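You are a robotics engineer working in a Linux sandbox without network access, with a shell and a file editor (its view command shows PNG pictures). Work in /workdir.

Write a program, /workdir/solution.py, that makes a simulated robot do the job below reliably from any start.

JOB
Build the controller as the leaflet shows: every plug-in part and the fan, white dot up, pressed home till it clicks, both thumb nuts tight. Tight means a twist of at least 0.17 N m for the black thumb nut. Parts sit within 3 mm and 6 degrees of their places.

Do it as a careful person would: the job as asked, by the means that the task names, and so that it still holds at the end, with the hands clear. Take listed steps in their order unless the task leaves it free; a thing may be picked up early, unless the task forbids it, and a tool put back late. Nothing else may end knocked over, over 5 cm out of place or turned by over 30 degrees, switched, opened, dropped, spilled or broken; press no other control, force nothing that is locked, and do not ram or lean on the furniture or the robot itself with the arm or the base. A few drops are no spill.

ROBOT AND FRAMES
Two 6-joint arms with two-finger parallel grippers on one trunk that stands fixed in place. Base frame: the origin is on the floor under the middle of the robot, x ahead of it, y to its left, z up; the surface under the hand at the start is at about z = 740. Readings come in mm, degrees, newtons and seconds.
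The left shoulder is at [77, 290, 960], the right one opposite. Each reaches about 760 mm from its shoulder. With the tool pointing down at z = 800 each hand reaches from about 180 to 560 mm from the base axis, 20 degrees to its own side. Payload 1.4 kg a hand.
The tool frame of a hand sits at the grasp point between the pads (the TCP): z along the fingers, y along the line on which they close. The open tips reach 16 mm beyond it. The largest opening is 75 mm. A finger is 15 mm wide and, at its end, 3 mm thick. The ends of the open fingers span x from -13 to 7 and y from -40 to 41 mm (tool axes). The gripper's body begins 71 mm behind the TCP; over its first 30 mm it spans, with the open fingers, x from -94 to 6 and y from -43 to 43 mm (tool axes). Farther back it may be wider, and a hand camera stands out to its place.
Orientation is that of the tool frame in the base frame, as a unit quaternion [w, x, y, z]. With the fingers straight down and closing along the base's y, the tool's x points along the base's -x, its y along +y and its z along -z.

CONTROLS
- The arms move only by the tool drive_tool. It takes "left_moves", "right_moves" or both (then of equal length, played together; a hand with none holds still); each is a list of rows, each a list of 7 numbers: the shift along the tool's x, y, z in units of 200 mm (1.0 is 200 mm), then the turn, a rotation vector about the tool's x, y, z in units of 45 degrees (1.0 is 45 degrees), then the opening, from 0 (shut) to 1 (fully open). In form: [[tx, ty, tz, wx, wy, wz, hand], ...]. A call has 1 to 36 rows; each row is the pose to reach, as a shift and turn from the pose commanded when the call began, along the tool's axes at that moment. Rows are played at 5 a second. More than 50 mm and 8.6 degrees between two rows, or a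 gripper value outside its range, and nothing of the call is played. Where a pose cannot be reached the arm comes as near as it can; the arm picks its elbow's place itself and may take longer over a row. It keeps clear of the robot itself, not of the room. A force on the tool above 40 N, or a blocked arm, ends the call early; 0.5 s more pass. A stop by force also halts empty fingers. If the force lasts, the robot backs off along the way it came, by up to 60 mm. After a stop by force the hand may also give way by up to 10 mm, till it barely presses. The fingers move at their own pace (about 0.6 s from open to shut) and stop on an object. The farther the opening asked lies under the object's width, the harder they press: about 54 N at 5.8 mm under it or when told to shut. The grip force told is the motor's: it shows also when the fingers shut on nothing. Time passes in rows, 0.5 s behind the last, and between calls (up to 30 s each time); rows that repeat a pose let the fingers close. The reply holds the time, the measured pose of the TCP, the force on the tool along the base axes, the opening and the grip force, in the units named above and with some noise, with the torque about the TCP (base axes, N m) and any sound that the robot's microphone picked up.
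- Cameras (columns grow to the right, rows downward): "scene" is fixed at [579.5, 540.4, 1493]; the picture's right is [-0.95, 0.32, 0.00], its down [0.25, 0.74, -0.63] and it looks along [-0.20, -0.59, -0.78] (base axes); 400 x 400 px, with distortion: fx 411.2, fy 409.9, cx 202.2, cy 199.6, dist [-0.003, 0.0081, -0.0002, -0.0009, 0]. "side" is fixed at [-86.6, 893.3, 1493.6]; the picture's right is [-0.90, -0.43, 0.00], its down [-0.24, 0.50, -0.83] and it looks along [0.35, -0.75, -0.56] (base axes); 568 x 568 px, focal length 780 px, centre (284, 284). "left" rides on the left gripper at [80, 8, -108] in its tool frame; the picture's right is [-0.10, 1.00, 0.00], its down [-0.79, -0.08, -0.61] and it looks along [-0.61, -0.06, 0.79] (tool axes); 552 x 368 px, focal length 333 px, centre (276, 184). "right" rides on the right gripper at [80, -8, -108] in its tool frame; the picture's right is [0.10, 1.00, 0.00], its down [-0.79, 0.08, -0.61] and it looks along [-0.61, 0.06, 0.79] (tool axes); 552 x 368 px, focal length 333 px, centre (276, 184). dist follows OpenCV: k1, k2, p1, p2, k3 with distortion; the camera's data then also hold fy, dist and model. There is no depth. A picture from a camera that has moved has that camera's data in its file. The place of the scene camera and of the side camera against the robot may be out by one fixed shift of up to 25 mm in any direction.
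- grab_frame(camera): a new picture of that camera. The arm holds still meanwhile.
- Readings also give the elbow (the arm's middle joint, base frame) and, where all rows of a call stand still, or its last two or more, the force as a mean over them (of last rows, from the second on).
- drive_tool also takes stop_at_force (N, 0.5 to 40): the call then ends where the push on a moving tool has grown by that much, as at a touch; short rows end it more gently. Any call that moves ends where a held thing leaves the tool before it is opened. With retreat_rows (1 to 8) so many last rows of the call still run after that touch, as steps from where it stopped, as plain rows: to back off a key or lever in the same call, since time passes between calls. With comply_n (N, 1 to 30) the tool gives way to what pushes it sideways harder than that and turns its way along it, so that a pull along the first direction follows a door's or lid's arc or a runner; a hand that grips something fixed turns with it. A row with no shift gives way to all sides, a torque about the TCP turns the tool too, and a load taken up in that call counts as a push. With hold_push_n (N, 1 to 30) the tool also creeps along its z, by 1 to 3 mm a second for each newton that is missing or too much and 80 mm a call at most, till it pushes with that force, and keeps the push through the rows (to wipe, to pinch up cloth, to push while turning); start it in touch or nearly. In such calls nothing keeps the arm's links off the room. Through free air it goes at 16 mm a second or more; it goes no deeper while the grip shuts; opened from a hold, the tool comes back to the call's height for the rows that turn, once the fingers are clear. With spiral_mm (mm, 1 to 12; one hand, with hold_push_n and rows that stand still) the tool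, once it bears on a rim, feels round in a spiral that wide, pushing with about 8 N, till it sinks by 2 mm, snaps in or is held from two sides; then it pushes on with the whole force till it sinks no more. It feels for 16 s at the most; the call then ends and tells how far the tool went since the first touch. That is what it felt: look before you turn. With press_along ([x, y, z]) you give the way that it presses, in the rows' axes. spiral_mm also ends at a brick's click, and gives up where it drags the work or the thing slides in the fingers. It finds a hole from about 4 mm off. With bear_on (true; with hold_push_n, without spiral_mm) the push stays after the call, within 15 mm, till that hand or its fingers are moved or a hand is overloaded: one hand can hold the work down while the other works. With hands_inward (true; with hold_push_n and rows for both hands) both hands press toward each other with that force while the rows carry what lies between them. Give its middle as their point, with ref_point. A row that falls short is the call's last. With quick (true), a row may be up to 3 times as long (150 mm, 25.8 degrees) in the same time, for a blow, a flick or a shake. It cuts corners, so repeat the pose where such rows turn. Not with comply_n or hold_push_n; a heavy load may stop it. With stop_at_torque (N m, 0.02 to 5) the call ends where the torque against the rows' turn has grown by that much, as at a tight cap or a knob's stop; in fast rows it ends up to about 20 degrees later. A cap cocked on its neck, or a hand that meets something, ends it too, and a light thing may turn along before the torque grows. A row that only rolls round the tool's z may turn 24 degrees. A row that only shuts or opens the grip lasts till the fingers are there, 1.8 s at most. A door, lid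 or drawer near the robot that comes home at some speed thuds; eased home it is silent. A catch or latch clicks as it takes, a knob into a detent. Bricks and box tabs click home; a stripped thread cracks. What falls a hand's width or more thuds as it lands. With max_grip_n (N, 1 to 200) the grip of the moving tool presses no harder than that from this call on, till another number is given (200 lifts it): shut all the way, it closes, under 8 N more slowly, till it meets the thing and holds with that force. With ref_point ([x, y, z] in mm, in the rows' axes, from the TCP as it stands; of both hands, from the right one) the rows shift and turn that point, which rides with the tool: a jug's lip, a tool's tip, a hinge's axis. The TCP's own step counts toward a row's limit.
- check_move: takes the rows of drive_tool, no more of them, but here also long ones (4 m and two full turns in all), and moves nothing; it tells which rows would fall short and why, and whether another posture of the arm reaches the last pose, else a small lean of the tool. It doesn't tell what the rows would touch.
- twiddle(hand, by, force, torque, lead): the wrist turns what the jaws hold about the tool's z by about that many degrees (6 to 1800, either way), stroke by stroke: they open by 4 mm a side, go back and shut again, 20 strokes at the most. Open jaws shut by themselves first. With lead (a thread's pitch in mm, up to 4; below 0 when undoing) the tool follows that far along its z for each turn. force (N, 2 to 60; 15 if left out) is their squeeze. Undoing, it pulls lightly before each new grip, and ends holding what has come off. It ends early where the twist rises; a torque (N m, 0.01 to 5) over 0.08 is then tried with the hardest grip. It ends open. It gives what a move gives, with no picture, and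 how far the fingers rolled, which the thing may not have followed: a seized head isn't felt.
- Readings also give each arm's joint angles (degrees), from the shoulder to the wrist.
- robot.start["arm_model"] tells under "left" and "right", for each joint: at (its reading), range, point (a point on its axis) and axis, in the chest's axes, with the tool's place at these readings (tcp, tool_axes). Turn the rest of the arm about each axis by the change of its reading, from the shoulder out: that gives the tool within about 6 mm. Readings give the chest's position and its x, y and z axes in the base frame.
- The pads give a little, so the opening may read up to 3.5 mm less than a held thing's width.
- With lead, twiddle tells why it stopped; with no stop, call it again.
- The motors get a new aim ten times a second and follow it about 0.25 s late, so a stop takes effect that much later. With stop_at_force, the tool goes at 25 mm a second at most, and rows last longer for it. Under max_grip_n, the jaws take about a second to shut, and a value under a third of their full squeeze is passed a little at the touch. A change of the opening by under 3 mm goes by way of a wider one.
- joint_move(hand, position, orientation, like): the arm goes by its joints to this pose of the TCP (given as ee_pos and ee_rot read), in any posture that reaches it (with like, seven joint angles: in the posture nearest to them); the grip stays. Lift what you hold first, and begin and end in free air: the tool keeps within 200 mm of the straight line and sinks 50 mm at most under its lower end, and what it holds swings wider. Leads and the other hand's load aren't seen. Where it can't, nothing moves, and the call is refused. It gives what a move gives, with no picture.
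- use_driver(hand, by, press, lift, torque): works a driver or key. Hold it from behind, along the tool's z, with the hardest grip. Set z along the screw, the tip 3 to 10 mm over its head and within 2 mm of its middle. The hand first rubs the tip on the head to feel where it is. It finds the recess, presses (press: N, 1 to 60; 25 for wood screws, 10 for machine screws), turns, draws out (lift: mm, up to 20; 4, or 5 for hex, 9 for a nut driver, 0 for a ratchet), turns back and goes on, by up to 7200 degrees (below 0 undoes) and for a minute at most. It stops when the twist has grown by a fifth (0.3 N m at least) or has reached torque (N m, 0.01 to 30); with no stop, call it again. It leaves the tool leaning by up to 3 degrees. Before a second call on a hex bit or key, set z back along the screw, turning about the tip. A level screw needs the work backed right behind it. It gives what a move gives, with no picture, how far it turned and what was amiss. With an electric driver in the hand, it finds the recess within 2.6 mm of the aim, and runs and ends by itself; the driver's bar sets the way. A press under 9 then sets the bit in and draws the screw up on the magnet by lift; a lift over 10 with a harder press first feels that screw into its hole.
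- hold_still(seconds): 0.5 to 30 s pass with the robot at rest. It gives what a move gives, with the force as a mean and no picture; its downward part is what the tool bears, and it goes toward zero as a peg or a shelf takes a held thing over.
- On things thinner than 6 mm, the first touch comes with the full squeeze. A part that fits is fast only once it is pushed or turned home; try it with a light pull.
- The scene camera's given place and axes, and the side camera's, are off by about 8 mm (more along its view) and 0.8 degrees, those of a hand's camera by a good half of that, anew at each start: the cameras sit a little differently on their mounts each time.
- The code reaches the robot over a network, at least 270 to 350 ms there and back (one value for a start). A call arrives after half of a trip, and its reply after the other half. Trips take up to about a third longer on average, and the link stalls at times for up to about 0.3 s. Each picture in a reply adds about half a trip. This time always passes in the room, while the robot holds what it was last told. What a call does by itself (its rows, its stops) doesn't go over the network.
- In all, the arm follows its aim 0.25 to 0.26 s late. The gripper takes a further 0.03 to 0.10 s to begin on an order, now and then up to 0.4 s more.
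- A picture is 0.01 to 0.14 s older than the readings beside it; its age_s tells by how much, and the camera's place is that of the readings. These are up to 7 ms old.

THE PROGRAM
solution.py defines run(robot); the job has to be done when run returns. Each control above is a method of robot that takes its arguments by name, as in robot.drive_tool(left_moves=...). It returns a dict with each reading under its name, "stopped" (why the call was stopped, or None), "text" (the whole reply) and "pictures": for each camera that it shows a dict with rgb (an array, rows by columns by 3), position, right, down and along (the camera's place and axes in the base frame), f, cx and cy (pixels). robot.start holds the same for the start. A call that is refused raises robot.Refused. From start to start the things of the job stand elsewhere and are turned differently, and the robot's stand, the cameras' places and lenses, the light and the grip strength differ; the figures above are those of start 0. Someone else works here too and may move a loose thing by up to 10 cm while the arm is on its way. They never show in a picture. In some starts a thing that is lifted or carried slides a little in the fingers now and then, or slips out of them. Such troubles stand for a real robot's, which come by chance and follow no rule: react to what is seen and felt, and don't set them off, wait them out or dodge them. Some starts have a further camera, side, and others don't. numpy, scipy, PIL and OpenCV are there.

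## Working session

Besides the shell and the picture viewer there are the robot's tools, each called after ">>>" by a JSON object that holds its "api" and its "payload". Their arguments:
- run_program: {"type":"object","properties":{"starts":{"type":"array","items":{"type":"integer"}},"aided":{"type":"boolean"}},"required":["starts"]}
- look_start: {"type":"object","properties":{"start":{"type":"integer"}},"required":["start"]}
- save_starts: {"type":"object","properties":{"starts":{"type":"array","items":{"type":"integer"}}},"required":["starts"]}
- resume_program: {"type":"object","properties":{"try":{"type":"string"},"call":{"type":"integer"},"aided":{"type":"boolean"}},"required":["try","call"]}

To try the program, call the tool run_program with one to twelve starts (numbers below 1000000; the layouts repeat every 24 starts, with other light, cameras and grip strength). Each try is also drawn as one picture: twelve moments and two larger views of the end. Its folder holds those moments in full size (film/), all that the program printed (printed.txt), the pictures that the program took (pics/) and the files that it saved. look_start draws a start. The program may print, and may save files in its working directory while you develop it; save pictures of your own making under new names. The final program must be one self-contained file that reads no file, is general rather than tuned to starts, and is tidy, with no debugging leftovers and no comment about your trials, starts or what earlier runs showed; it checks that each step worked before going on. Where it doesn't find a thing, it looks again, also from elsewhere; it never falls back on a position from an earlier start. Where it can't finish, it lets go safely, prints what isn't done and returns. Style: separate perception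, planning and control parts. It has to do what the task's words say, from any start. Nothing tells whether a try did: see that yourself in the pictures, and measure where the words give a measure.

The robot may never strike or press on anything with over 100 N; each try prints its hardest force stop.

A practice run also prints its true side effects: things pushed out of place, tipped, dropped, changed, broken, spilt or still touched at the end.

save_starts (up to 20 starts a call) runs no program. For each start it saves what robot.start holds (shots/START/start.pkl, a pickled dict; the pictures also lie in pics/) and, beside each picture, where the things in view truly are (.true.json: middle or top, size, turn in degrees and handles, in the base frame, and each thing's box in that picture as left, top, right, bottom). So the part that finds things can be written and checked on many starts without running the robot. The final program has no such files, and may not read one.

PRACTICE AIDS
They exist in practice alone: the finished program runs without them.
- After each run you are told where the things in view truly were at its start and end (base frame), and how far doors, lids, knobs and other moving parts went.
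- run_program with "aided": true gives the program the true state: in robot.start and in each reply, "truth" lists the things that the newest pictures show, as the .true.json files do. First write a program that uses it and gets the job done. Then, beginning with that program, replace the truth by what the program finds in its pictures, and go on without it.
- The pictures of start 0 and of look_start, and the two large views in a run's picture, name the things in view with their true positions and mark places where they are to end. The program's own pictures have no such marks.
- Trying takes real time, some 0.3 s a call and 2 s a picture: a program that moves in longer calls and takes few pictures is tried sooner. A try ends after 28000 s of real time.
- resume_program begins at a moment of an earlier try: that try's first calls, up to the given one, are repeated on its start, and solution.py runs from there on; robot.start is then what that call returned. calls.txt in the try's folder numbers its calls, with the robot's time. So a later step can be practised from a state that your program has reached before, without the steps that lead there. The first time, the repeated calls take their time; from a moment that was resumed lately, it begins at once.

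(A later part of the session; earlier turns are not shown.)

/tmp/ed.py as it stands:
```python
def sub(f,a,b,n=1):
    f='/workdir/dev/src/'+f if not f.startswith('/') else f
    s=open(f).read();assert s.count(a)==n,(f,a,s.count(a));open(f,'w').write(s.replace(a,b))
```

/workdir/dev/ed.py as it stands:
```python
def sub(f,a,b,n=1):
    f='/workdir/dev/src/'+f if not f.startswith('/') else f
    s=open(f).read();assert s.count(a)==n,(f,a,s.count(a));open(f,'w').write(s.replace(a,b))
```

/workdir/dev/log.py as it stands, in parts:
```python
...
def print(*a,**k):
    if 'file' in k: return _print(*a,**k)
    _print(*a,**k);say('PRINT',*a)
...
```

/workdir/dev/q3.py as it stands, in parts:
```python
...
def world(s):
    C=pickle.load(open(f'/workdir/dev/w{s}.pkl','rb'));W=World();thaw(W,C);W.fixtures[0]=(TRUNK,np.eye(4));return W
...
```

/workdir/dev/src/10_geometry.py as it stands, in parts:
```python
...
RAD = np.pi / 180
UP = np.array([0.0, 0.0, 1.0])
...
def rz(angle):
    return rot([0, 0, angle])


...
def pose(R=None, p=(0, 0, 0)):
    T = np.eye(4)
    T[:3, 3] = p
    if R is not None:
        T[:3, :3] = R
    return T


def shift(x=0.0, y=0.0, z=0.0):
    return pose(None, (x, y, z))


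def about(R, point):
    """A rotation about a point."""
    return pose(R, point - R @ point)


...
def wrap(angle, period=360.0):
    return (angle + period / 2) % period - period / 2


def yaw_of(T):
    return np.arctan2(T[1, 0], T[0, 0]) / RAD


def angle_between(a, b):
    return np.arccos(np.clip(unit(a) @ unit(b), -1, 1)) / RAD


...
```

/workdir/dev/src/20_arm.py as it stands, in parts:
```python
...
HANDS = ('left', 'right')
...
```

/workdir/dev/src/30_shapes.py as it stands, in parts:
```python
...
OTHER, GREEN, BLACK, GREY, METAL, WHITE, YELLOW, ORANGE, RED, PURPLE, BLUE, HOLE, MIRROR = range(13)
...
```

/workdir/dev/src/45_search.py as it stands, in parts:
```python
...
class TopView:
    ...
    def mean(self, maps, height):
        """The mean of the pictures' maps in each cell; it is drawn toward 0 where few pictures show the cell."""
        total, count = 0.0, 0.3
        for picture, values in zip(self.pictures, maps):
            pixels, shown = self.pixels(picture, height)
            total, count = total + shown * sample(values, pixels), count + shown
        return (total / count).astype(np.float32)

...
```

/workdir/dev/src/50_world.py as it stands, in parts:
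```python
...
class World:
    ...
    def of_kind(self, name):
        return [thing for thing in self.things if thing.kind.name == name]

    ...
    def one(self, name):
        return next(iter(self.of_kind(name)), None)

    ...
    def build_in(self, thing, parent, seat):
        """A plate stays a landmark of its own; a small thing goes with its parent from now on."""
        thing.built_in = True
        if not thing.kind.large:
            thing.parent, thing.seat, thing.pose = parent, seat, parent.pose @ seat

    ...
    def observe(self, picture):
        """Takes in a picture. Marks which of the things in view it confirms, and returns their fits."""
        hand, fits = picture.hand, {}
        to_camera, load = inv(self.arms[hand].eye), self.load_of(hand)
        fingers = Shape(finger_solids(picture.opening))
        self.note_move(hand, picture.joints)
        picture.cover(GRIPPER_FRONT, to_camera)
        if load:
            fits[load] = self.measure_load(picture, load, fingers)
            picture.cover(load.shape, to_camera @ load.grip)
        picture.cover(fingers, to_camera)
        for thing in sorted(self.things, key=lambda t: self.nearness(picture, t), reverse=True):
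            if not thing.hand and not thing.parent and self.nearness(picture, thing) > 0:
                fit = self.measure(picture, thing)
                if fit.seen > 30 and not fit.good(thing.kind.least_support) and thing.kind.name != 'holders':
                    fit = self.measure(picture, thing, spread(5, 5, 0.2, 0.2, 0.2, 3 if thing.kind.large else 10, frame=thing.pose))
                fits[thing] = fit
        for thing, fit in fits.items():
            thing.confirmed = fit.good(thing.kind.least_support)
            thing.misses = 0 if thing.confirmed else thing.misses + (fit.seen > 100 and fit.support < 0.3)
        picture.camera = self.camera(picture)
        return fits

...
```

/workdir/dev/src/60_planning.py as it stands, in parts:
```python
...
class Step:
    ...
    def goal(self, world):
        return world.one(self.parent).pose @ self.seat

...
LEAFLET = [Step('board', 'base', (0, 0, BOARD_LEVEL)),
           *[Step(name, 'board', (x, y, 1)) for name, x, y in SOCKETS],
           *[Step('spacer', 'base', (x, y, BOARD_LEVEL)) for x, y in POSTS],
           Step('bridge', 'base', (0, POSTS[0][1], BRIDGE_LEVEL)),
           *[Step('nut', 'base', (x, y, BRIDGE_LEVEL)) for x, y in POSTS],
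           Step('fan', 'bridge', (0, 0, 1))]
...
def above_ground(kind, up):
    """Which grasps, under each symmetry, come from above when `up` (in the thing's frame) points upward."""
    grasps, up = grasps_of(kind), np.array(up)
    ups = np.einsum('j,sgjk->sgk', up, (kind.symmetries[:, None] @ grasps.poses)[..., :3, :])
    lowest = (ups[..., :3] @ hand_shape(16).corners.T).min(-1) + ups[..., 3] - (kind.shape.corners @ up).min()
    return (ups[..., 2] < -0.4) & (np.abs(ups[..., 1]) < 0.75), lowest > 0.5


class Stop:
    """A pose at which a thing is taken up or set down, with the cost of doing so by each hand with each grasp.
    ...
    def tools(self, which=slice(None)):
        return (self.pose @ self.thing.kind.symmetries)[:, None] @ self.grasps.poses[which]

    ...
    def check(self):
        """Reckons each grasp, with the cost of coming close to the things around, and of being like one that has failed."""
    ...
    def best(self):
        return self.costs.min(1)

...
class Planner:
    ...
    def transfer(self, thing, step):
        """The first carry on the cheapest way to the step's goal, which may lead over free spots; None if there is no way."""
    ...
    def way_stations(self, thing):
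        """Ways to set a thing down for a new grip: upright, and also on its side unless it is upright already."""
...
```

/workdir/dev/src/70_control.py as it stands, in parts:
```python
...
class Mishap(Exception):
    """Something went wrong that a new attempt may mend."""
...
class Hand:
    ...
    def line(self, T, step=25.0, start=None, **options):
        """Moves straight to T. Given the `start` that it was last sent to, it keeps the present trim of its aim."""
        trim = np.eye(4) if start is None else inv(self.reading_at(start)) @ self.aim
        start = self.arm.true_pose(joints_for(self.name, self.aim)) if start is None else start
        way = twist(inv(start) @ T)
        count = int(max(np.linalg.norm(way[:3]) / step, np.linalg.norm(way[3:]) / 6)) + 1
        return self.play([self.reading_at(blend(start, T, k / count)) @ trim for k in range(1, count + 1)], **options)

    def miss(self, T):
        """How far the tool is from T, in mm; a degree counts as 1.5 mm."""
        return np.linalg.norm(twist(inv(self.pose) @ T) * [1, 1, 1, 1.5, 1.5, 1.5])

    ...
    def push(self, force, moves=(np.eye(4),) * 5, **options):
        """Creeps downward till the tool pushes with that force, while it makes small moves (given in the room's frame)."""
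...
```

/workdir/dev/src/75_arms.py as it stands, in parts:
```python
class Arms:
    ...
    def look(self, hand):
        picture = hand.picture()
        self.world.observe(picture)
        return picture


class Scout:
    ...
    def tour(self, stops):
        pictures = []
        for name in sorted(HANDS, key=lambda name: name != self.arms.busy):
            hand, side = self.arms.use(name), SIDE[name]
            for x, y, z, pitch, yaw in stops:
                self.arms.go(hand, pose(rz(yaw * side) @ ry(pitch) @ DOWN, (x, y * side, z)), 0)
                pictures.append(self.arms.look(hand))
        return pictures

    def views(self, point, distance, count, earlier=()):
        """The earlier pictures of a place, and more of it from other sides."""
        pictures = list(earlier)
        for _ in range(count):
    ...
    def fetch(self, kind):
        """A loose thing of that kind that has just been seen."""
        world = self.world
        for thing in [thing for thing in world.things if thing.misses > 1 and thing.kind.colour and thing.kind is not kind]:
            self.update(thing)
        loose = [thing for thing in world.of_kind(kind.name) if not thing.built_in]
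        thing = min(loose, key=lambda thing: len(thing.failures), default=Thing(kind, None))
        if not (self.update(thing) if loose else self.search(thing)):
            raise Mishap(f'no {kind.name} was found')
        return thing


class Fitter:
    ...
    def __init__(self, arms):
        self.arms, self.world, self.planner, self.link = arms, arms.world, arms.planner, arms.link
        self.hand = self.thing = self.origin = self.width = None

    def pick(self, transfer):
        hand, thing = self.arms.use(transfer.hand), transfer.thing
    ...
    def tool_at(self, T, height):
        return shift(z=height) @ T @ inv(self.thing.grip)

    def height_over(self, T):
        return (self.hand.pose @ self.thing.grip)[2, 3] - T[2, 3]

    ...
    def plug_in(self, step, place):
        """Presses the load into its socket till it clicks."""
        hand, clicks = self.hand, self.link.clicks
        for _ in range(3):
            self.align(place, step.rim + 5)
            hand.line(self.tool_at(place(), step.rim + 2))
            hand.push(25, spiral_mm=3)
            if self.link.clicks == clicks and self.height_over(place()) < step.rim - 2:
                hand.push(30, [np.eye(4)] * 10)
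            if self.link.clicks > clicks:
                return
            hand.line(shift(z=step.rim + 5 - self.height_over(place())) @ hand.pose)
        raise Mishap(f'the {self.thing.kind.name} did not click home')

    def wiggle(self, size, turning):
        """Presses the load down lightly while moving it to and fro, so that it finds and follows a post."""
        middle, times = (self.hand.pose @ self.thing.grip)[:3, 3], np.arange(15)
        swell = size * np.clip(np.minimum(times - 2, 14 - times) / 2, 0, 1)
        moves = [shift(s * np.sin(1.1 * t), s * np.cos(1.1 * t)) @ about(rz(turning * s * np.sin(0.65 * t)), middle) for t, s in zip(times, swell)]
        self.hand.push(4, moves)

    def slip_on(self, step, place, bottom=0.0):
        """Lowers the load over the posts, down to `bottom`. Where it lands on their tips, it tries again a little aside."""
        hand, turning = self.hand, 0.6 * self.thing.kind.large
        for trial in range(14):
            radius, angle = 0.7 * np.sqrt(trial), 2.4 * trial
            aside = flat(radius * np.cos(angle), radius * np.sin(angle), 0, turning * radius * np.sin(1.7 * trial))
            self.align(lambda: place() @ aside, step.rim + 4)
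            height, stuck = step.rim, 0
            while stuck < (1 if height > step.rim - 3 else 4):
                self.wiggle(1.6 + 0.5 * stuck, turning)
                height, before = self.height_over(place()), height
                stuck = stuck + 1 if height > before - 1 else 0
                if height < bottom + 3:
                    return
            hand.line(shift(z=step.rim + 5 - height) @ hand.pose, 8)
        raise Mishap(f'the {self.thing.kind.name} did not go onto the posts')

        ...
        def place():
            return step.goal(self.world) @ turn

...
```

```bash
cd /workdir/dev; cat src/40_edges.py src/45_search.py
```

```text
# ======================================================================================================================
# Perception: fitting shapes to the edges in pictures
# ======================================================================================================================

HUES = {GREEN: (-0.65, 1, -0.35), YELLOW: (0.6, 0.4, -1), ORANGE: (1, -0.3, -0.7), RED: (1, -0.6, -0.4),
        PURPLE: (0.45, -1, 0.55), BLUE: (-0.6, -0.4, 1)}
LIGHTNESS = {BLACK: 0, HOLE: 0, GREY: 1, OTHER: 2, WHITE: 3}


def contrast_table():
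    """For the stuffs inside and outside of an edge: the colour direction in which the inside exceeds the outside.

    A row of zeros stands for an edge of unknown sign."""
    table = np.zeros((MIRROR + 1, MIRROR + 1, 3))
    for inside, outside in itertools.permutations(range(MIRROR), 2):
        if inside in HUES or outside in HUES:
            table[inside, outside] = unit(np.subtract(HUES.get(inside, (0, 0, 0)), HUES.get(outside, (0, 0, 0))))
        elif inside in LIGHTNESS and outside in LIGHTNESS:
            table[inside, outside] = np.sign(LIGHTNESS[inside] - LIGHTNESS[outside]) / 3
    return table


CONTRAST = contrast_table()


def sample(image, pixels):
    pixels = np.asarray(pixels, np.float32)
    grid = pixels.reshape(len(pixels), -1, 2)
    found = cv2.remap(image, grid[..., 0], grid[..., 1], cv2.INTER_LINEAR, borderMode=cv2.BORDER_REPLICATE)
    return found.reshape(pixels.shape[:-1] + image.shape[2:])


class Picture:
    """One picture of a hand's camera. `free` is 1 where it shows the room and not the hand."""

    def __init__(self, data):
        self.rgb = np.asarray(data['rgb'], np.float32)
        self.smooth = cv2.GaussianBlur(self.rgb, (0, 0), 0.6)
        self.f = float(data['f'])
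        self.centre = np.array([data['cx'], data['cy']]) - 0.5
        self.height, self.width = self.rgb.shape[:2]
        self.free = np.ones((self.height, self.width), np.float32)
        u, _, v = np.linalg.svd(np.array([data['right'], data['down'], data['along']], float).T)
        self.camera = pose(u @ v, data['position'])
        self.likenesses = {}

    def fill(self, mask, corners, value):
        """Paints a convex solid whose corners are given in the camera's frame."""
        if corners[:, 2].max() > 20:
            hull = cv2.convexHull(np.round(np.clip(self.project(corners), -4000, 4000) * 8).astype(np.int32))
            cv2.fillConvexPoly(mask, hull, value, shift=3)

    def silhouette(self, shape, X, grow=0):
        mask = np.zeros((self.height, self.width), np.uint8)
        for solid in shape.solids:
            self.fill(mask, apply(X, solid.corners), 1)
        return cv2.dilate(mask, np.ones((2 * grow + 1,) * 2, np.uint8)) > 0

    def cover(self, shape, X, grow=2):
        self.free[self.silhouette(shape, X, grow)] = 0

    def project(self, points):
        points = np.asarray(points)
        return points[..., :2] / np.maximum(points[..., 2:], 1.0) * self.f + self.centre

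    def rays(self, pixels):
        pixels = np.asarray(pixels, float)
        return np.concatenate([(pixels - self.centre) / self.f, np.ones(pixels.shape[:-1] + (1,))], -1)

    def shows(self, pixels, border=2):
        pixels = np.asarray(pixels)
        inside = (pixels > border).all(-1) & (pixels < [self.width - 1 - border, self.height - 1 - border]).all(-1)
        return inside & (sample(self.free, pixels) > 0.99) if len(pixels) else inside


class Outline:
    """Points on those edges of a shape that a picture should show if the shape is at X in the camera's frame.

    `others` are (shape, pose in the camera's frame) of things that may hide it or lie behind it."""

    def __init__(self, picture, shape, X, others=(), spacing=3.0, creases=False, margin=1.6):
        self.picture = picture
        eye = inv(X)[:3, 3]
        facing = shape.planes[:, :3] @ eye > shape.planes[:, 3]
        a, b, f, g = shape.edges.T
        crease = facing[f] & facing[g] & ((shape.planes[f, :3] * shape.planes[g, :3]).sum(1) < 0.3) & creases
        corners = apply(X, shape.corners)
        pixels = picture.project(corners)
        chosen = np.flatnonzero(((facing[f] != facing[g]) | crease) & (corners[a, 2] > 30) & (corners[b, 2] > 30))
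        lengths = np.minimum(np.linalg.norm(pixels[a[chosen]] - pixels[b[chosen]], axis=1), 900)
        counts = np.diff(np.round(np.r_[0, np.cumsum(lengths)] / spacing)).astype(int)
        edge = np.repeat(chosen, counts)
        share = (np.arange(len(edge)) - np.repeat(np.cumsum(counts) - counts, counts) + 0.5) / np.repeat(counts, counts)
        points = shape.corners[a[edge]] + share[:, None] * (shape.corners[b[edge]] - shape.corners[a[edge]])
        at = picture.project(apply(X, points))
        seen = picture.shows(at)
        edge, share, points, at = edge[seen], share[seen], points[seen], at[seen]
        normal = unit(pixels[b[edge]] - pixels[a[edge]])[:, ::-1] * [1, -1]
        depth = apply(X, points)[:, 2]
        owner = shape.edge_owner[edge]

        def hit(offset):
            rays = picture.rays(at + offset * normal)
            solid, reach = shape.cast(eye, rays @ X[:3, :3])
            stuff = shape.stuff[solid]
            for other, Y in others:
                solid_2, reach_2 = other.cast(inv(Y)[:3, 3], rays @ Y[:3, :3])
                nearer = reach_2 < reach
                solid, stuff = np.where(nearer, -2, solid), np.where(nearer, other.stuff[solid_2], stuff)
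                reach = np.minimum(reach, reach_2)
            return solid, stuff, reach

        (solid_m, stuff_m, reach_m), (solid_p, stuff_p, reach_p) = hit(-0.1), hit(0.1)
        own_m = (solid_m == owner) & (np.abs(reach_m - depth) < 1.5)
        own_p = (solid_p == owner) & (np.abs(reach_p - depth) < 1.5)
        good = np.where(crease[edge], own_m & own_p, (own_m | own_p) & (stuff_m != stuff_p))
        good &= (hit(-margin)[1] == stuff_m) & (hit(margin)[1] == stuff_p)
        good &= (stuff_m != MIRROR) & (stuff_p != MIRROR)
        flip = own_p & ~own_m
        self.edge, self.share, self.points = edge[good], share[good], points[good]
        self.along = unit(shape.corners[b[edge]] - shape.corners[a[edge]])[good] * np.where(flip, -1, 1)[good, None]
        self.inside, self.outside = np.where(flip, stuff_p, stuff_m)[good], np.where(flip, stuff_m, stuff_p)[good]

    def locate(self, X):
        """The points in the camera's frame, their pixels, and the outward normals in the picture."""
        points = apply(X, self.points)
        at = self.picture.project(points)
        ahead = self.picture.project(points + self.along @ X[:3, :3].T)
        return points, at, unit(ahead - at)[:, ::-1] * [1, -1]

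    def response(self, drop):
        """How well each point's fall of colour across its edge (points along the first axis) suits the stuffs there."""
        direction = CONTRAST[self.inside, self.outside][:, None]
        return np.where(direction.any(2), (drop * direction).sum(2), np.linalg.norm(drop, axis=2) / np.sqrt(3))

    def slide(self, X, prior):
        """The pose, within the prior, that shifts the outline as a whole best onto edges."""
        _, at, normal = self.locate(X)
        middle = self.points.mean(0)
        ray = apply(X, middle)
        J = np.c_[np.eye(2), -ray[:2] / ray[2]] * (self.picture.f / ray[2]) @ X[:3, :3] @ np.c_[np.eye(3), -skew(middle) * RAD]
        doubt = J @ prior @ J.T + np.eye(2) * 0.1
        steps = np.arange(-32, 33) * 1.5
        shifts = np.stack(np.meshgrid(steps, steps), -1).reshape(-1, 2)
        distance = (shifts @ np.linalg.inv(doubt) * shifts).sum(1)
        shifts, distance = shifts[distance < 12], distance[distance < 12]
        pixels, across = at[:, None] + shifts, 1.5 * normal[:, None]
        drop = sample(self.picture.smooth, pixels - across) - sample(self.picture.smooth, pixels + across)
        score = (np.clip(self.response(drop), -5, 25) * self.picture.shows(pixels)).mean(0) * (1 - 0.02 * distance)
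        return X @ untwist(prior @ J.T @ np.linalg.solve(doubt, shifts[score.argmax()]))

    def search(self, X, reach):
        """Looks for each point's edge within `reach` pixels; keeps where it was found and how far it is to be trusted."""
        _, at, normal = self.locate(X)
        if not len(at):
            self.found, self.normal, self.trust = at, normal, np.zeros(0)
            return
        steps = np.arange(-reach - 1.5, reach + 1.51, 0.5)
        line = at[:, None] + steps[None, :, None] * normal[:, None]
        side = (normal[:, ::-1] * [1, -1])[:, None] * 0.8
        profile = (sample(self.picture.smooth, line - side) + sample(self.picture.smooth, line + side)) / 2
        response = self.response(profile[:, :-4] - profile[:, 4:])
        middle, offsets = response[:, 1:-1], steps[3:-3]
        peaks = (middle >= response[:, :-2]) & (middle > response[:, 2:]) & self.picture.shows(line[:, 3:-3])
        strength = np.where(peaks, np.maximum(middle, 0), 0)
        k = (np.sqrt(strength) * np.exp(-0.5 * (offsets / reach) ** 2)).argmax(1)
        rows = np.arange(len(k))
        before, peak, after = response[rows, k], response[rows, k + 1], response[rows, k + 2]
        fine = np.clip(0.25 * (before - after) / np.minimum(before - 2 * peak + after, -1e-6), -0.5, 0.5)
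        self.found, self.normal = at + (offsets[k] + fine)[:, None] * normal, normal
        self.trust = np.clip((strength[rows, k] - 3) / 12, 0, 1)

    def misfit(self, X):
        """Each point's distance from its edge in pixels, and its change with a twist of the shape in its own frame."""
        points = apply(X, self.points)
        error = ((self.picture.project(points) - self.found) * self.normal).sum(1)
        pull = np.c_[self.normal, -(self.normal * points[:, :2]).sum(1) / points[:, 2]] * (self.picture.f / points[:, 2:])
        pull = pull @ X[:3, :3]
        return error, np.c_[pull, np.cross(self.points, pull) * RAD]

    def equations(self, X, scale):
        """Robust normal equations for that twist. They allow that blur moves all edges a little inward or outward."""
        error, J = self.misfit(X)
        J = np.c_[J, np.ones(len(J)), -error]
        weight = self.trust / (1 + (error / scale) ** 2) ** 2 / max(scale, 1.0) ** 2
        N = (J * weight[:, None]).T @ J
        N = N - np.outer(N[6], N[6]) / (N[6, 6] + 1 / 0.3 ** 2)
        return N[:6, :6], N[:6, 7]

    def support(self, X, tolerance=0.8):
        """The share of the points that lie on an edge."""
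        if not len(self.points):
            return 0.0
        return float(np.mean(np.minimum(3 * self.trust, 1) * np.exp(-0.5 * (self.misfit(X)[0] / tolerance) ** 2)))


class Fit:
    """Refines the pose X of a shape in the camera's frame. `prior` is the covariance of X's twist in its own frame.

    It sets out from the `guess`, or else from where the outline as a whole fits best. It keeps the pose, its `twist` from X,
    the `information` that the picture gives about it, and the outline's `support`."""

    def __init__(self, picture, shape, X, prior, others=(), guess=None):
        start, stiffness, X = X, np.linalg.inv(prior), X if guess is None else guess
        spacing = 3.5 if shape.radius > 60 else 2.0
        self.information, self.support = np.zeros((6, 6)), 0.0
        outline = Outline(picture, shape, X, others, 2 * spacing)
        if len(outline.points) > 5:
            X = outline.slide(X, prior) if guess is None else X
            turning = np.sqrt(np.trace(prior[3:, 3:])) * RAD * shape.radius * picture.f / max(X[2, 3], 80)
            for reach in [r for r in (12, 8, 5) if r < 2 + 1.5 * turning] + [3, 2, 2]:
                outline = Outline(picture, shape, X, others, spacing)
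                outline.search(X, reach)
                for scale in (reach, reach / 2, reach / 3):
                    self.information, pull = outline.equations(X, scale)
                    X = X @ untwist(np.linalg.solve(self.information + stiffness, pull - stiffness @ twist(inv(start) @ X)))
            self.support = outline.support(X)
        self.pose, self.twist, self.outline = X, twist(inv(start) @ X), outline
        self.surprise = self.twist @ stiffness @ self.twist
        self.seen = len(outline.points) * spacing

    def good(self, support=0.5):
        return self.seen > 30 and self.support > support and self.surprise < 40


def locate_camera(picture, hand, opening):
    """The camera's pose in the tool frame, from the outline of the open fingers in its own picture."""
    fingers, nominal = Shape(finger_solids(opening, sections=FINGER[:3])), inv(camera_mount(hand))
    picture.free[int(0.64 * picture.height):] = 0
    outline = Outline(picture, fingers, nominal, spacing=4, margin=0.5)
    points, _, normal = outline.locate(nominal)
    shifts = np.array(list(itertools.product(np.arange(-13, 13.1), np.arange(-10.5, 10.6, 0.7), np.arange(-13, 13.1))))
    pixels = picture.project(points + (shifts @ nominal[:3, :3].T)[:, None])
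    grey = np.log(cv2.GaussianBlur(picture.rgb.mean(2), (0, 0), 1) + 20)
    rise = np.clip(sample(grey, pixels + 2 * normal) - sample(grey, pixels - 2 * normal), -0.1, 0.35)
    best = shifts[(rise * np.where(outline.points[:, 2] > 5, 2, 1)).sum(1).argmax()]
    fit = Fit(picture, fingers, nominal @ shift(*best), spread(3, 3, 3, 0.2, 0.2, 0.2), guess=nominal @ shift(*best))
    return inv(fit.pose), fit.support


# ======================================================================================================================
# Perception: searching pictures for a shape
# ======================================================================================================================

# For each colour: its hue, how far the hue may be off, and the saturation from which a pixel counts.
TINTS = {GREEN: (135, 45, 0.25), YELLOW: (55, 13, 0.55), ORANGE: (30, 14, 0.5), RED: (2, 18, 0.45), PURPLE: (-78, 38, 0.25),
         BLUE: (-143, 24, 0.33)}


def likeness(picture, stuff):
    """How much each pixel looks like the stuff, from -1 to 1."""
    if stuff not in picture.likenesses:
        light = np.log(picture.smooth + 10)
        warm, lime = (light @ np.array([[1, 0], [-0.5, 0.866], [-0.5, -0.866]], np.float32)).transpose(2, 0, 1)
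        saturation = np.hypot(warm, lime)
        if stuff in TINTS:
            hue, play, least = TINTS[stuff]
            like = np.minimum((saturation - least) / (0.35 * least), (play - np.abs(wrap(np.arctan2(lime, warm) / RAD - hue))) / 4)
        else:
            grey = light.mean(2)
            coarse = cv2.medianBlur(cv2.resize(grey * picture.free, None, fx=0.25, fy=0.25, interpolation=cv2.INTER_AREA), 5)
            around = cv2.morphologyEx(coarse, cv2.MORPH_CLOSE, cv2.getStructuringElement(cv2.MORPH_ELLIPSE, (31, 31)))
            dark = (cv2.resize(around, grey.shape[::-1]) - grey - 0.62) / 0.25
            like = np.minimum(-dark if stuff == WHITE else dark, (0.45 - saturation) / 0.15)
        picture.likenesses[stuff] = np.clip(like, -1, 1).astype(np.float32)
    return picture.likenesses[stuff]


class TopView:
    """A grid of square cells over the part of the table that some pictures show. They are redrawn into it as seen from above."""

    def __init__(self, pictures, cell, middle=(525, 0), reach=(355, 560)):
        self.pictures, self.cell = pictures, cell
        axes = [np.arange(at - half, at + half, cell) for at, half in zip(middle, reach)]
        self.xy = np.stack(np.meshgrid(*axes, indexing='ij'), -1).astype(np.float32)
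        x, y, w, h = cv2.boundingRect(np.any([self.pixels(picture, TABLE_TOP)[1] for picture in pictures], 0).astype(np.uint8))
        self.xy = self.xy[y:y + max(h, 3), x:x + max(w, 3)].copy()
        self.allowed = np.ones(self.xy.shape[:2], bool)

    def pixels(self, picture, height):
        """Where the picture shows each cell at that height (a number or a map), and whether it does."""
        points = np.dstack([self.xy, np.broadcast_to(np.float32(height), self.xy.shape[:2])])
        to_camera = inv(picture.camera).astype(np.float32)
        points = cv2.transform(points, to_camera[:3])
        pixels = points[..., :2] * (picture.f / np.maximum(points[..., 2:], 1)) + picture.centre.astype(np.float32)
        shown = cv2.remap(picture.free, pixels, None, cv2.INTER_LINEAR, borderValue=0) > 0.99
        return pixels, shown & (points[..., 2] > 60)

    def mean(self, maps, height):
        """The mean of the pictures' maps in each cell; it is drawn toward 0 where few pictures show the cell."""
        total, count = 0.0, 0.3
        for picture, values in zip(self.pictures, maps):
            pixels, shown = self.pixels(picture, height)
            total, count = total + shown * sample(values, pixels), count + shown
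        return (total / count).astype(np.float32)

    def peaks(self, score, apart, count):
        """The allowed cells with the highest peaks of the score above 0, some way apart."""
        score, found = score * (self.allowed & (score >= cv2.dilate(score, np.ones((3, 3))))), []
        while len(found) < count and score.max() > 0:
            i, j = np.unravel_index(score.argmax(), score.shape)
            found.append((i, j))
            cv2.circle(score, (int(j), int(i)), int(apart / self.cell), 0, -1)
        return found


@functools.lru_cache(None)
def top_edges(shape, tilt, spacing):
    """The edges of a tilted shape that show from above: points, outward directions, and the stuffs inside and outside."""
    half, distance = int(shape.radius / spacing * 4) + 8, 3000
    picture = Picture(dict(rgb=np.zeros((2 * half, 2 * half, 3)), f=distance / spacing * 4, cx=half, cy=half,
                           right=(1, 0, 0), down=(0, -1, 0), along=(0, 0, -1), position=(0, 0, distance)))
    T = resting(shape, ry(tilt), 0, 0, 0)
    outline = Outline(picture, shape, inv(picture.camera) @ T, spacing=4, margin=2)
    normal = outline.locate(inv(picture.camera) @ T)[2]
    return apply(T, outline.points), np.arctan2(-normal[:, 1], normal[:, 0]) / RAD, outline.inside, outline.outside


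def sweep(view, shape, ground, tilt=0, yaws=(0, 360), count=1):
    """Tries a shape in every cell and turn against the edges in the pictures. Returns the best (score, pose)."""
    points, directions, insides, outsides = top_edges(shape, tilt, max(shape.radius / 14, 1.5 * view.cell))
    levels = (np.round(points[:, 2] / (3 * view.cell)) * 3 * view.cell).tolist()
    contrasts = list(map(tuple, CONTRAST[insides, outsides].tolist()))
    pad = int(shape.radius / view.cell) + 2
    lights = [np.log(cv2.GaussianBlur(picture.rgb, (0, 0), 0.5 * view.cell) + 10) for picture in view.pictures]

    @functools.lru_cache(None)
    def falls(level):
        found = []
        for picture, light in zip(view.pictures, lights):
            pixels, shown = view.pixels(picture, ground + level)
            shown = cv2.erode(shown.astype(np.uint8), np.ones((3, 3)))
            x, y, w, h = cv2.boundingRect(shown)
            if w:
                part = np.s_[y:y + h, x:x + w]
                top = sample(light, pixels[part])
                found.append((part, shown[part], *[-cv2.Sobel(top, -1, k, 1 - k) / 4 for k in (0, 1)]))
        return found

    @functools.lru_cache(None)
    def response(level, contrast, direction):
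        total, seen = np.zeros((2,) + view.xy.shape[:2], np.float32)
        for part, shown, along_x, along_y in falls(level):
            fall = cv2.addWeighted(along_x, np.cos(direction * RAD), along_y, np.sin(direction * RAD), 0)
            fall = cv2.transform(fall, np.array([contrast])) if any(contrast) else cv2.transform(np.abs(fall), np.full((1, 3), 1 / 3))
            total[part] += shown * (np.clip(fall / 0.25, -0.2, 1) - 0.3)
            seen[part] += shown
        return cv2.copyMakeBorder(total / (seen + 0.3), pad, pad, pad, pad, cv2.BORDER_CONSTANT)

    rows, columns = view.xy.shape[:2]
    best, best_yaw = np.zeros((2, rows, columns), np.float32)
    for yaw in np.arange(*yaws, 1.8 * view.cell / shape.radius / RAD):
        score = np.zeros_like(best)
        cells = np.round(points @ rz(yaw)[:2].T / view.cell).astype(int) + pad
        for (i, j), level, contrast, direction in zip(cells.tolist(), levels, contrasts, (np.round((directions + yaw) / 30) % 12 * 30).tolist()):
            score += response(level, contrast, direction)[i:i + rows, j:j + columns]
        best_yaw[score > best] = yaw
        np.maximum(best, score, out=best)
    ground = np.broadcast_to(ground, best.shape)
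    return [(best[cell] / len(points), resting(shape, rz(best_yaw[cell]) @ ry(tilt), *view.xy[cell], ground[cell]))
            for cell in view.peaks(best, shape.radius / 2, count)]


@functools.lru_cache(None)
def attitudes(kind, leaning):
    """Rotations in which a kind of thing may lie, and whether each rests on a flat side."""
    found, period = [], 360 / len(kind.symmetries)
    for tilt in (0, 15, 35, 55, 75, 90, 110, 135, 160, 180):
        for azimuth in np.arange(0, period, 90 / round(4 * np.sin(tilt * RAD))) if tilt % 180 else [0]:
            level = tilt % 90 == 0 and azimuth % 90 == 0
            if level or leaning:
                found += [(rz(yaw) @ ry(tilt) @ rz(azimuth), level) for yaw in np.arange(0, 360 if tilt % 180 else period, 10 if level else 18)]
    return [np.array(column) for column in zip(*found)]


def agreement(picture, evidence, kind, turns, point, reach=10):
    """How well the colours in a picture suit a thing at the point: a score for each turn and each shift in the picture.

    `evidence` holds the picture's likeness to each stuff. Also returns the shifts for steps along x, y and z."""
    shape, to_camera = kind.shape, inv(picture.camera)
    cell, centre = shape.radius / 15, apply(to_camera, point)
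    at, scale, half = picture.project(centre), picture.f / centre[2] * cell, 17
    cells = lambda points: (picture.project(apply(to_camera, points)) - at) / scale
    steps = np.arange(-half - reach, half + reach + 1)
    pixels = at + scale * np.stack(np.meshgrid(steps, steps), -1)
    shown = picture.shows(pixels)

    labels = np.zeros((len(turns), 2 * half + 1, 2 * half + 1), np.uint8)
    solids = sorted(shape.solids, key=lambda solid: solid.corners[:, 2].mean())
    corners = [np.round((cells((solid.corners - shape.middle) @ turns.transpose(0, 2, 1) + point) + half) * 24).astype(np.int32) for solid in solids]
    for k, from_above in enumerate(turns[:, :, 2] @ (picture.camera[:3, 3] - point) > 0):
        canvas = np.zeros((6 * half + 1,) * 2, np.uint8)
        for solid, outline in list(zip(solids, corners))[::1 if from_above else -1]:
            cv2.fillConvexPoly(canvas, cv2.convexHull(outline[k]), BLACK if solid.stuff == HOLE else solid.stuff, shift=3)
        labels[k] = canvas[::3, ::3]

    score = 0
    for stuff, values in evidence.items():
        window = np.maximum(sample(values, pixels), -0.3 if stuff == BLUE else -1) * shown * (1 if stuff == kind.colour else 0.6)
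        patches = np.lib.stride_tricks.sliding_window_view(window.astype(np.float32), labels.shape[1:]).reshape((2 * reach + 1) ** 2, -1)
        score = score + (labels == stuff).reshape(len(turns), -1).astype(np.float32) @ patches.T
    area = (labels == kind.colour).sum((1, 2)).mean()
    return score.reshape(-1, 2 * reach + 1, 2 * reach + 1) / area, cells(point + np.eye(3))


def best_attitudes(pictures, evidences, kind, point, ground, leaning):
    """The poses near the point that suit the colours in the pictures best: (score, pose, whether it rests on a flat side)."""
    shape, (turns, level) = kind.shape, attitudes(kind, leaning)
    steps = np.arange(-9, 10) * shape.radius / 15
    offsets = np.array(list(itertools.product(steps, steps, (0, 3, 6, 9))), np.float32)
    rise = (ground - point[2] - ((shape.corners - shape.middle) @ turns[:, 2].T).min(0)).astype(np.float32)
    total = np.zeros((len(turns), len(offsets)), np.float32) - 0.05 * (offsets[:, 2] > 0) - 0.04 * ~level[:, None]
    for picture, evidence in zip(pictures, evidences):
        score, shifts = agreement(picture, evidence, kind, turns, point)
        reach = score.shape[1] // 2
        column, row = (np.clip(offsets @ along + rise[:, None] * along[2] + reach + 0.5, 0, 2 * reach).astype(int) for along in shifts.T.astype(np.float32))
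        total += score[np.arange(len(turns))[:, None], row, column] / len(pictures)
    scores, places = total.max(1), point + offsets[total.argmax(1)] + rise[:, None] * UP
    found = []
    for group, count in ((level, 3), (~level, 2)):
        merit = np.where(group, scores, -np.inf)
        for _ in range(count):
            k = merit.argmax()
            if merit[k] > max(scores.max() - 0.3, -0.05):
                found.append((scores[k], pose(turns[k], places[k] - turns[k] @ shape.middle), level[k]))
            merit[np.einsum('nij,sij->ns', turns, turns[k] @ kind.symmetries[:, :3, :3]).max(1) > 1 + 2 * np.cos(35 * RAD)] = -np.inf
    return found
```

```bash
cd /workdir/dev; cat > e1.py <<'EOF'
from ed import sub
sub('75_arms.py','''    def wiggle(self, size, turning):
        """Presses the load down lightly while moving it to and fro, so that it finds and follows a post."""
        middle, times = (self.hand.pose @ self.thing.grip)[:3, 3], np.arange(15)
        swell = size * np.clip(np.minimum(times - 2, 14 - times) / 2, 0, 1)
        moves = [shift(s * np.sin(1.1 * t), s * np.cos(1.1 * t)) @ about(rz(turning * s * np.sin(0.65 * t)), middle) for t, s in zip(times, swell)]
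        self.hand.push(4, moves)
''','''    def wiggle(self, centre, size, turning):
        """Presses the load down lightly while moving it to and fro across the centre, so that it finds and follows a post."""
        here, moves = self.hand.pose @ self.thing.grip, []
        offset, yaw = centre[:2, 3] - here[:2, 3], wrap(yaw_of(centre) - yaw_of(here))
        for row in range(20):
            self.heading += 11
            share, swing = min(row / 3, 0.7), size * np.sin(np.pi * max(row - 1, 0) / 4.5)
            turn = turning * (share * yaw + 0.6 * swing * np.sin(2.3 * self.heading * RAD))
            moves.append(shift(*share * offset + swing * rz(self.heading)[:2, 0]) @ about(rz(turn), here[:3, 3]))
        self.hand.push(4, moves)
''')
sub('75_arms.py','''        hand, turning = self.hand, 0.6 * self.thing.kind.large
''','''        hand, turning = self.hand, self.thing.kind.large
''')
sub('75_arms.py','''0, turning * radius * np.sin(1.7 * trial))''','''0, 0.6 * turning * radius * np.sin(1.7 * trial))''')
sub('75_arms.py','''            while stuck < (1 if height > step.rim - 3 else 4):
                self.wiggle(1.6 + 0.5 * stuck, turning)
''','''            while stuck < (1 if height > step.rim - 3 else 5):
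                self.wiggle(place() @ aside, 1.6 + 0.4 * stuck, turning)
''')
sub('75_arms.py','''        self.hand = self.thing = self.origin = self.width = None
''','''        self.hand = self.thing = self.origin = self.width = None
        self.heading = 0.0
''')
sub('75_arms.py','''self.height_over(place()) < step.rim - 2:''','''self.height_over(place()) < 2:''')
sub('50_world.py','''(fit.seen > 100 and fit.support < 0.3)''','''(fit.seen > 100 and fit.support < 0.5 * thing.kind.least_support)''')
sub('75_arms.py','''if thing.misses > 1 and thing.kind.colour and thing.kind is not kind]:''','''if thing.misses > 1 and thing.kind.colour not in (None, WHITE) and thing.kind is not kind]:''')
sub('75_arms.py','''        self.arms.look(hand)
        hand.line(self.tool_at(T, 4), 10)
''','''        self.arms.look(hand)
        hand.line(self.tool_at(T, 4), 10)
        if hand.miss(self.tool_at(T, 4)) > 12:
            self.thing.failures.append((hand.name, self.tool_at(T, 0)))
            raise Mishap(f'the {self.thing.kind.name} could not be set down')
''')
EOF
python3 e1.py; python3 build.py aid.py log.py; cat lib.py | head -60; cat build.py
```

```text
2277 lines
import glob,sys,pickle,time
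for _f in sorted(glob.glob('/workdir/dev/src/*.py')): exec(compile(open(_f).read(),_f,'exec'))
from sheet import sheet
from scipy.optimize import least_squares
np.set_printoptions(precision=2,suppress=True,linewidth=170)
def camT(p):
    R=np.array([p['right'],p['down'],p['along']]).T;u,_,v=np.linalg.svd(R)
    return pose(u@v,p['position'])
def zoom(pic,outs,Xs,s=3,pad=12,bb=None,gamma=.7,size=None):
    ats=[o.locate(X)[1] for o,X in zip(outs,Xs)]
    if bb is None:
        al=np.vstack(ats);lo=np.maximum(al.min(0)-pad,0).astype(int);hi=np.minimum(al.max(0)+pad,[551,367]).astype(int)
    else: lo,hi=np.array(bb[:2]).astype(int).clip(0),np.array(bb[2:]).astype(int)
    im=(255*(pic.rgb[lo[1]:hi[1],lo[0]:hi[0]].clip(0,255)/255)**gamma).astype(np.uint8)
    if size: s=min(size[0]/im.shape[1],size[1]/im.shape[0])
    im=cv2.resize(im,None,fx=s,fy=s,interpolation=cv2.INTER_CUBIC)
    for o,X,at in zip(outs,Xs,ats):
        e=np.abs(o.misfit(X)[0]) if hasattr(o,'found') else np.zeros(len(at));t=o.trust if hasattr(o,'found') else np.ones(len(at))
        for p,ee,tt in zip(at,e,t):
            cv2.circle(im,tuple(int(v) for v in ((p-lo+.5)*s-.5)*16),16,(255,255,0) if ee<.6 and tt>.1 else (255,0,0),-1,cv2.LINE_AA,4)
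    return im
DATA=[26,30,32,33,34,36,42,43,45,46]
def data(s): return pickle.load(open(f'/workdir/runs/019_start{s}/data.pkl','rb'))
def crop(rec,P,mm=40,size=110):
    p=Picture(rec['data']);c=apply(inv(rec['camera']),P);u=p.project(c);r=mm*p.f/c[2]
    M=np.array([[2*r/size,0,u[0]-r],[0,2*r/size,u[1]-r]]);return cv2.warpAffine(rec['data']['rgb'],M,(size,size),flags=cv2.INTER_CUBIC|cv2.WARP_INVERSE_MAP)
def load(s):
    """pictures of a data set as the program would have them, with a fresh world"""
    D=data(s);W=World();P=[]
    for h in HANDS: W.arms[h].eye=D['arms'][h][1]
    for r in D['recs']:
        p=Picture(r['data']);p.hand,p.opening,p.tag,p.truth,p.good_camera=r['hand'],r['opening'],r['tag'],r['truth'],r['camera']
        p.joints=joints_for(p.hand,p.camera@inv(camera_mount(p.hand)));P.append(p)
    return D,W,P
exec(open('/workdir/dev/aid.py').read())
def setup(s):
    D,W,P=load(s);W,cf=pickle.load(open(f'/tmp/setup{s}.pkl','rb'))
    for t in W.things: t.kind=KINDS[t.kind.name];t.shape=t.kind.shape
    W.fixtures=[(TRUNK,np.eye(4))]
    for p,(c,f) in zip(P,cf): p.camera,p.free=c,f
    tw=dict(D['world']);G=W.one('base').pose@inv(tw['base'])
    return D,W,P,G
def mosaic(P,cell=2,z=745):
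    V=TopView(P,cell);tot=0;n=1e-6
    for p in P:
        px,sh=V.pixels(p,z);tot=tot+sample(p.rgb,px)*sh[...,None];n=n+sh[...,None]
    return V,np.ascontiguousarray((tot/n).astype(np.uint8))
import sys,glob
s=''.join(open(f).read() for f in sorted(glob.glob('/workdir/dev/src/*.py')))
for t in sys.argv[1:]: s+='\n\n'+open('/workdir/dev/'+t).read()
open('/workdir/solution.py','w').write(s.rstrip()+'\n')
compile(s,'solution','exec');print(len(s.splitlines()),'lines')
```

```bash
cd /workdir/dev; cat > q4.py <<'EOF'
from q3 import *
for s,n,xy in [(26,'processor',(636,103)),(32,'nut',(715,-369))]:
    W=world(s);th=min(W.of_kind(n),key=lambda t:np.linalg.norm(t.middle[:2]-xy));b=W.one('board');b.pose=LEAFLET[0].goal(W)
    if n=='nut': W.one('bridge').pose=LEAFLET[11].goal(W)
    S=Stop(W,th,th.pose).check();G=S.grasps;ok=np.isfinite(S.costs)
    print(s,n,th.pose.round(2),len(G.poses))
    for k,sy,g in list(zip(*np.nonzero(ok)))[:12]:
        T=S.tools()[sy,g];print('  ',HANDS[k],G.widths[g],'lean %.0f'%angle_between(T[:3,2],-UP),'z in thing',G.poses[g][:3,2].round(2),G.poses[g][:3,3].round(1),'cost %.1f'%S.costs[k,sy,g],'flaw %.1f'%G.flaws[g])
    gs=np.unique(np.nonzero(ok)[2]);P=Planner(W);st=P.way_stations(th)
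    c=np.array([x.best()[:,gs] for x in st]);print(len(st),'stations; finite rough',np.isfinite(c).sum())
    u,cl=above_ground(th.kind,(0.,0.,1.));print('usable upright',u[:,gs].any(0),'clear',cl[:,gs].any(0))
EOF
timeout 200 python3 q4.py
```

```text
26 processor [[ -0.82   0.45   0.35 632.46]
 [ -0.49  -0.87  -0.02 103.32]
 [  0.3   -0.19   0.94 746.55]
 [  0.     0.     0.     1.  ]] 3380
   left 16.0 lean 53 z in thing [-0.94  0.   -0.34] [15.6  0.  19.9] cost 5.6 flaw 1.2
   left 16.0 lean 53 z in thing [-0.94  0.   -0.34] [19.6  0.  17.8] cost 6.8 flaw 1.6
   left 16.0 lean 53 z in thing [-0.94  0.   -0.34] [18.5  0.  20.6] cost 3.6 flaw 1.7
   left 16.0 lean 53 z in thing [-0.94  0.   -0.34] [20.9  0.  21.3] cost 2.7 flaw 2.4
   right 16.0 lean 53 z in thing [-0.94  0.   -0.34] [15.6  0.  19.9] cost 4.8 flaw 1.2
   right 16.0 lean 53 z in thing [-0.94  0.   -0.34] [19.6  0.  17.8] cost 6.1 flaw 1.6
   right 16.0 lean 53 z in thing [-0.94  0.   -0.34] [18.5  0.  20.6] cost 2.8 flaw 1.7
   right 16.0 lean 53 z in thing [-0.94  0.   -0.34] [20.9  0.  21.3] cost 1.9 flaw 2.4
96 stations; finite rough 0
usable upright [False False False False] clear [False False False False]
32 nut [[   0.98   -0.17    0.    714.98]
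 [   0.17    0.98   -0.   -369.46]
 [  -0.      0.      1.    739.62]
 [   0.      0.      0.      1.  ]] 864
   right 23.7 lean 50 z in thing [ 0.77  0.   -0.64] [-5.   0.  13.2] cost 16.4 flaw 0.9
   right 23.7 lean 50 z in thing [ 0.77  0.   -0.64] [-8.1  0.  15.8] cost 3.7 flaw 0.9
   right 23.7 lean 45 z in thing [ 0.71  0.   -0.71] [-7.6  0.  16.6] cost 3.5 flaw 1.0
   right 23.7 lean 50 z in thing [ 0.77  0.   -0.64] [-10.    0.   13.5] cost 13.7 flaw 1.0
   right 23.7 lean 45 z in thing [ 0.71  0.   -0.71] [-9.7  0.  14.5] cost 11.2 flaw 1.0
   right 23.7 lean 55 z in thing [ 0.82  0.   -0.57] [-10.8   0.   16.8] cost 15.6 flaw 1.1
   right 23.7 lean 50 z in thing [ 0.77  0.   -0.64] [-10.2   0.   18. ] cost 1.6 flaw 1.1
   right 23.7 lean 45 z in thing [ 0.71  0.   -0.71] [-2.6  0.  15.9] cost 5.2 flaw 1.1
   right 23.7 lean 45 z in thing [ 0.71  0.   -0.71] [-5.5  0.  18.7] cost 1.7 flaw 1.1
   right 23.7 lean 50 z in thing [ 0.77  0.   -0.64] [-3.1  0.  15.5] cost 4.3 flaw 1.1
   right 23.7 lean 50 z in thing [ 0.77  0.   -0.64] [-6.2  0.  18.1] cost 1.5 flaw 1.1
   right 23.7 lean 55 z in thing [ 0.82  0.   -0.57] [-6.7  0.  17.4] cost 11.2 flaw 1.1
8 stations; finite rough 305
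usable upright [ True  True  True  True  True  True  True  True  True  True  True  True  True  True  True  True  True  True  True  True  True  True  True  True  True  True  True  True
  True  True  True  True] clear [False  True  True  True False False False False  True False  True False  True False  True  True False False  True  True  True  True False  True  True  True  True  True
 False  True  True  True]
```

```bash
cd /workdir/dev; cat > q5.py <<'EOF'
from q3 import *
s,n,xy=(32,'nut',(715,-369))
W=world(s);th=min(W.of_kind(n),key=lambda t:np.linalg.norm(t.middle[:2]-xy))
for step in LEAFLET[:12]:
    t=[t for t in W.of_kind(step.kind.name) if not t.built_in][0];t.pose=step.goal(W);W.build_in(t,W.one(step.parent),step.seat)
S=Stop(W,th,th.pose).check();G=S.grasps;ok=np.isfinite(S.costs);gs=np.unique(np.nonzero(ok)[2]);P=Planner(W);st=P.way_stations(th)
print(gs.size)
for x in st:
    r=x.best()[:,gs].min();c=x.check().best()[:,gs].min();print(x.pose[:3,3].round(),r,c)
for step in LEAFLET[12:14]:
    E=Stop(W,th,step.goal(W),step.rim+18).check();print(np.isfinite(E.costs).mean(1).max(1));tr=P.transfer(th,step);print(tr and tr.target[:3,3])
EOF
timeout 200 python3 q5.py
```

```text
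32
[ 300. -110.  740.] 0.51116467 0.5629768
[300. -30. 740.] 0.5466986 0.59848017
[300.  50. 740.] 0.5430331 0.59490955
[300. 130. 740.] 0.50844437 0.55983865
[370.  90. 740.] 0.50226057 0.55404085
[ 300. -190.  740.] 0.50030875 0.5484543
[370. 170. 740.] 0.50412494 0.5513136
[300. 210. 740.] 0.5143364 0.5612895
[0.29 0.67]
[300.    50.   740.02]
[0.5  0.46]
None
```

```bash
cd /workdir/dev; cat >> q5.py <<'EOF'
upright = (G.poses[:, 2, 2] < -0.999) & (np.linalg.norm(G.poses[:, :2, 3], axis=1) < 1)
for step in LEAFLET[12:14]:
    E=Stop(W,th,step.goal(W),step.rim+18);r0=np.isfinite(E.costs).mean(1)[:,upright];E.check();print(step.goal(W)[:3,3].round(),r0,np.isfinite(E.costs).mean(1)[:,upright],G.poses[upright][:,2,3])
for s in DATA:
    W=world(s);print(s,[st.goal(W)[:2,3].round() for st in LEAFLET[12:14]])
EOF
timeout 200 python3 q5.py | tail -16
```

```text
[ 470. -174.  814.] [[0.   0.   0.   0.  ]
 [0.   0.62 0.62 0.62]] [[0.   0.   0.   0.  ]
 [0.62 0.62 0.62 0.62]] [15.79 19.79 22.79 25.29]
[473.  10. 813.] [[0.   0.12 0.12 0.12]
 [0.   0.08 0.08 0.08]] [[0.12 0.12 0.12 0.12]
 [0.08 0.08 0.08 0.08]] [15.79 19.79 22.79 25.29]
26 [array([ 424., -220.]), array([427., -36.])]
30 [array([ 467., -111.]), array([465.,  73.])]
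32 [array([ 470., -174.]), array([473.,  10.])]
33 [array([345.,  61.]), array([ 372., -121.])]
34 [array([ 407., -231.]), array([413., -47.])]
36 [array([ 421., -174.]), array([423.,  10.])]
42 [array([ 368., -170.]), array([371.,  14.])]
43 [array([ 458., -120.]), array([461.,  64.])]
45 [array([ 407., -215.]), array([407., -31.])]
46 [array([ 433., -204.]), array([428., -20.])]
```

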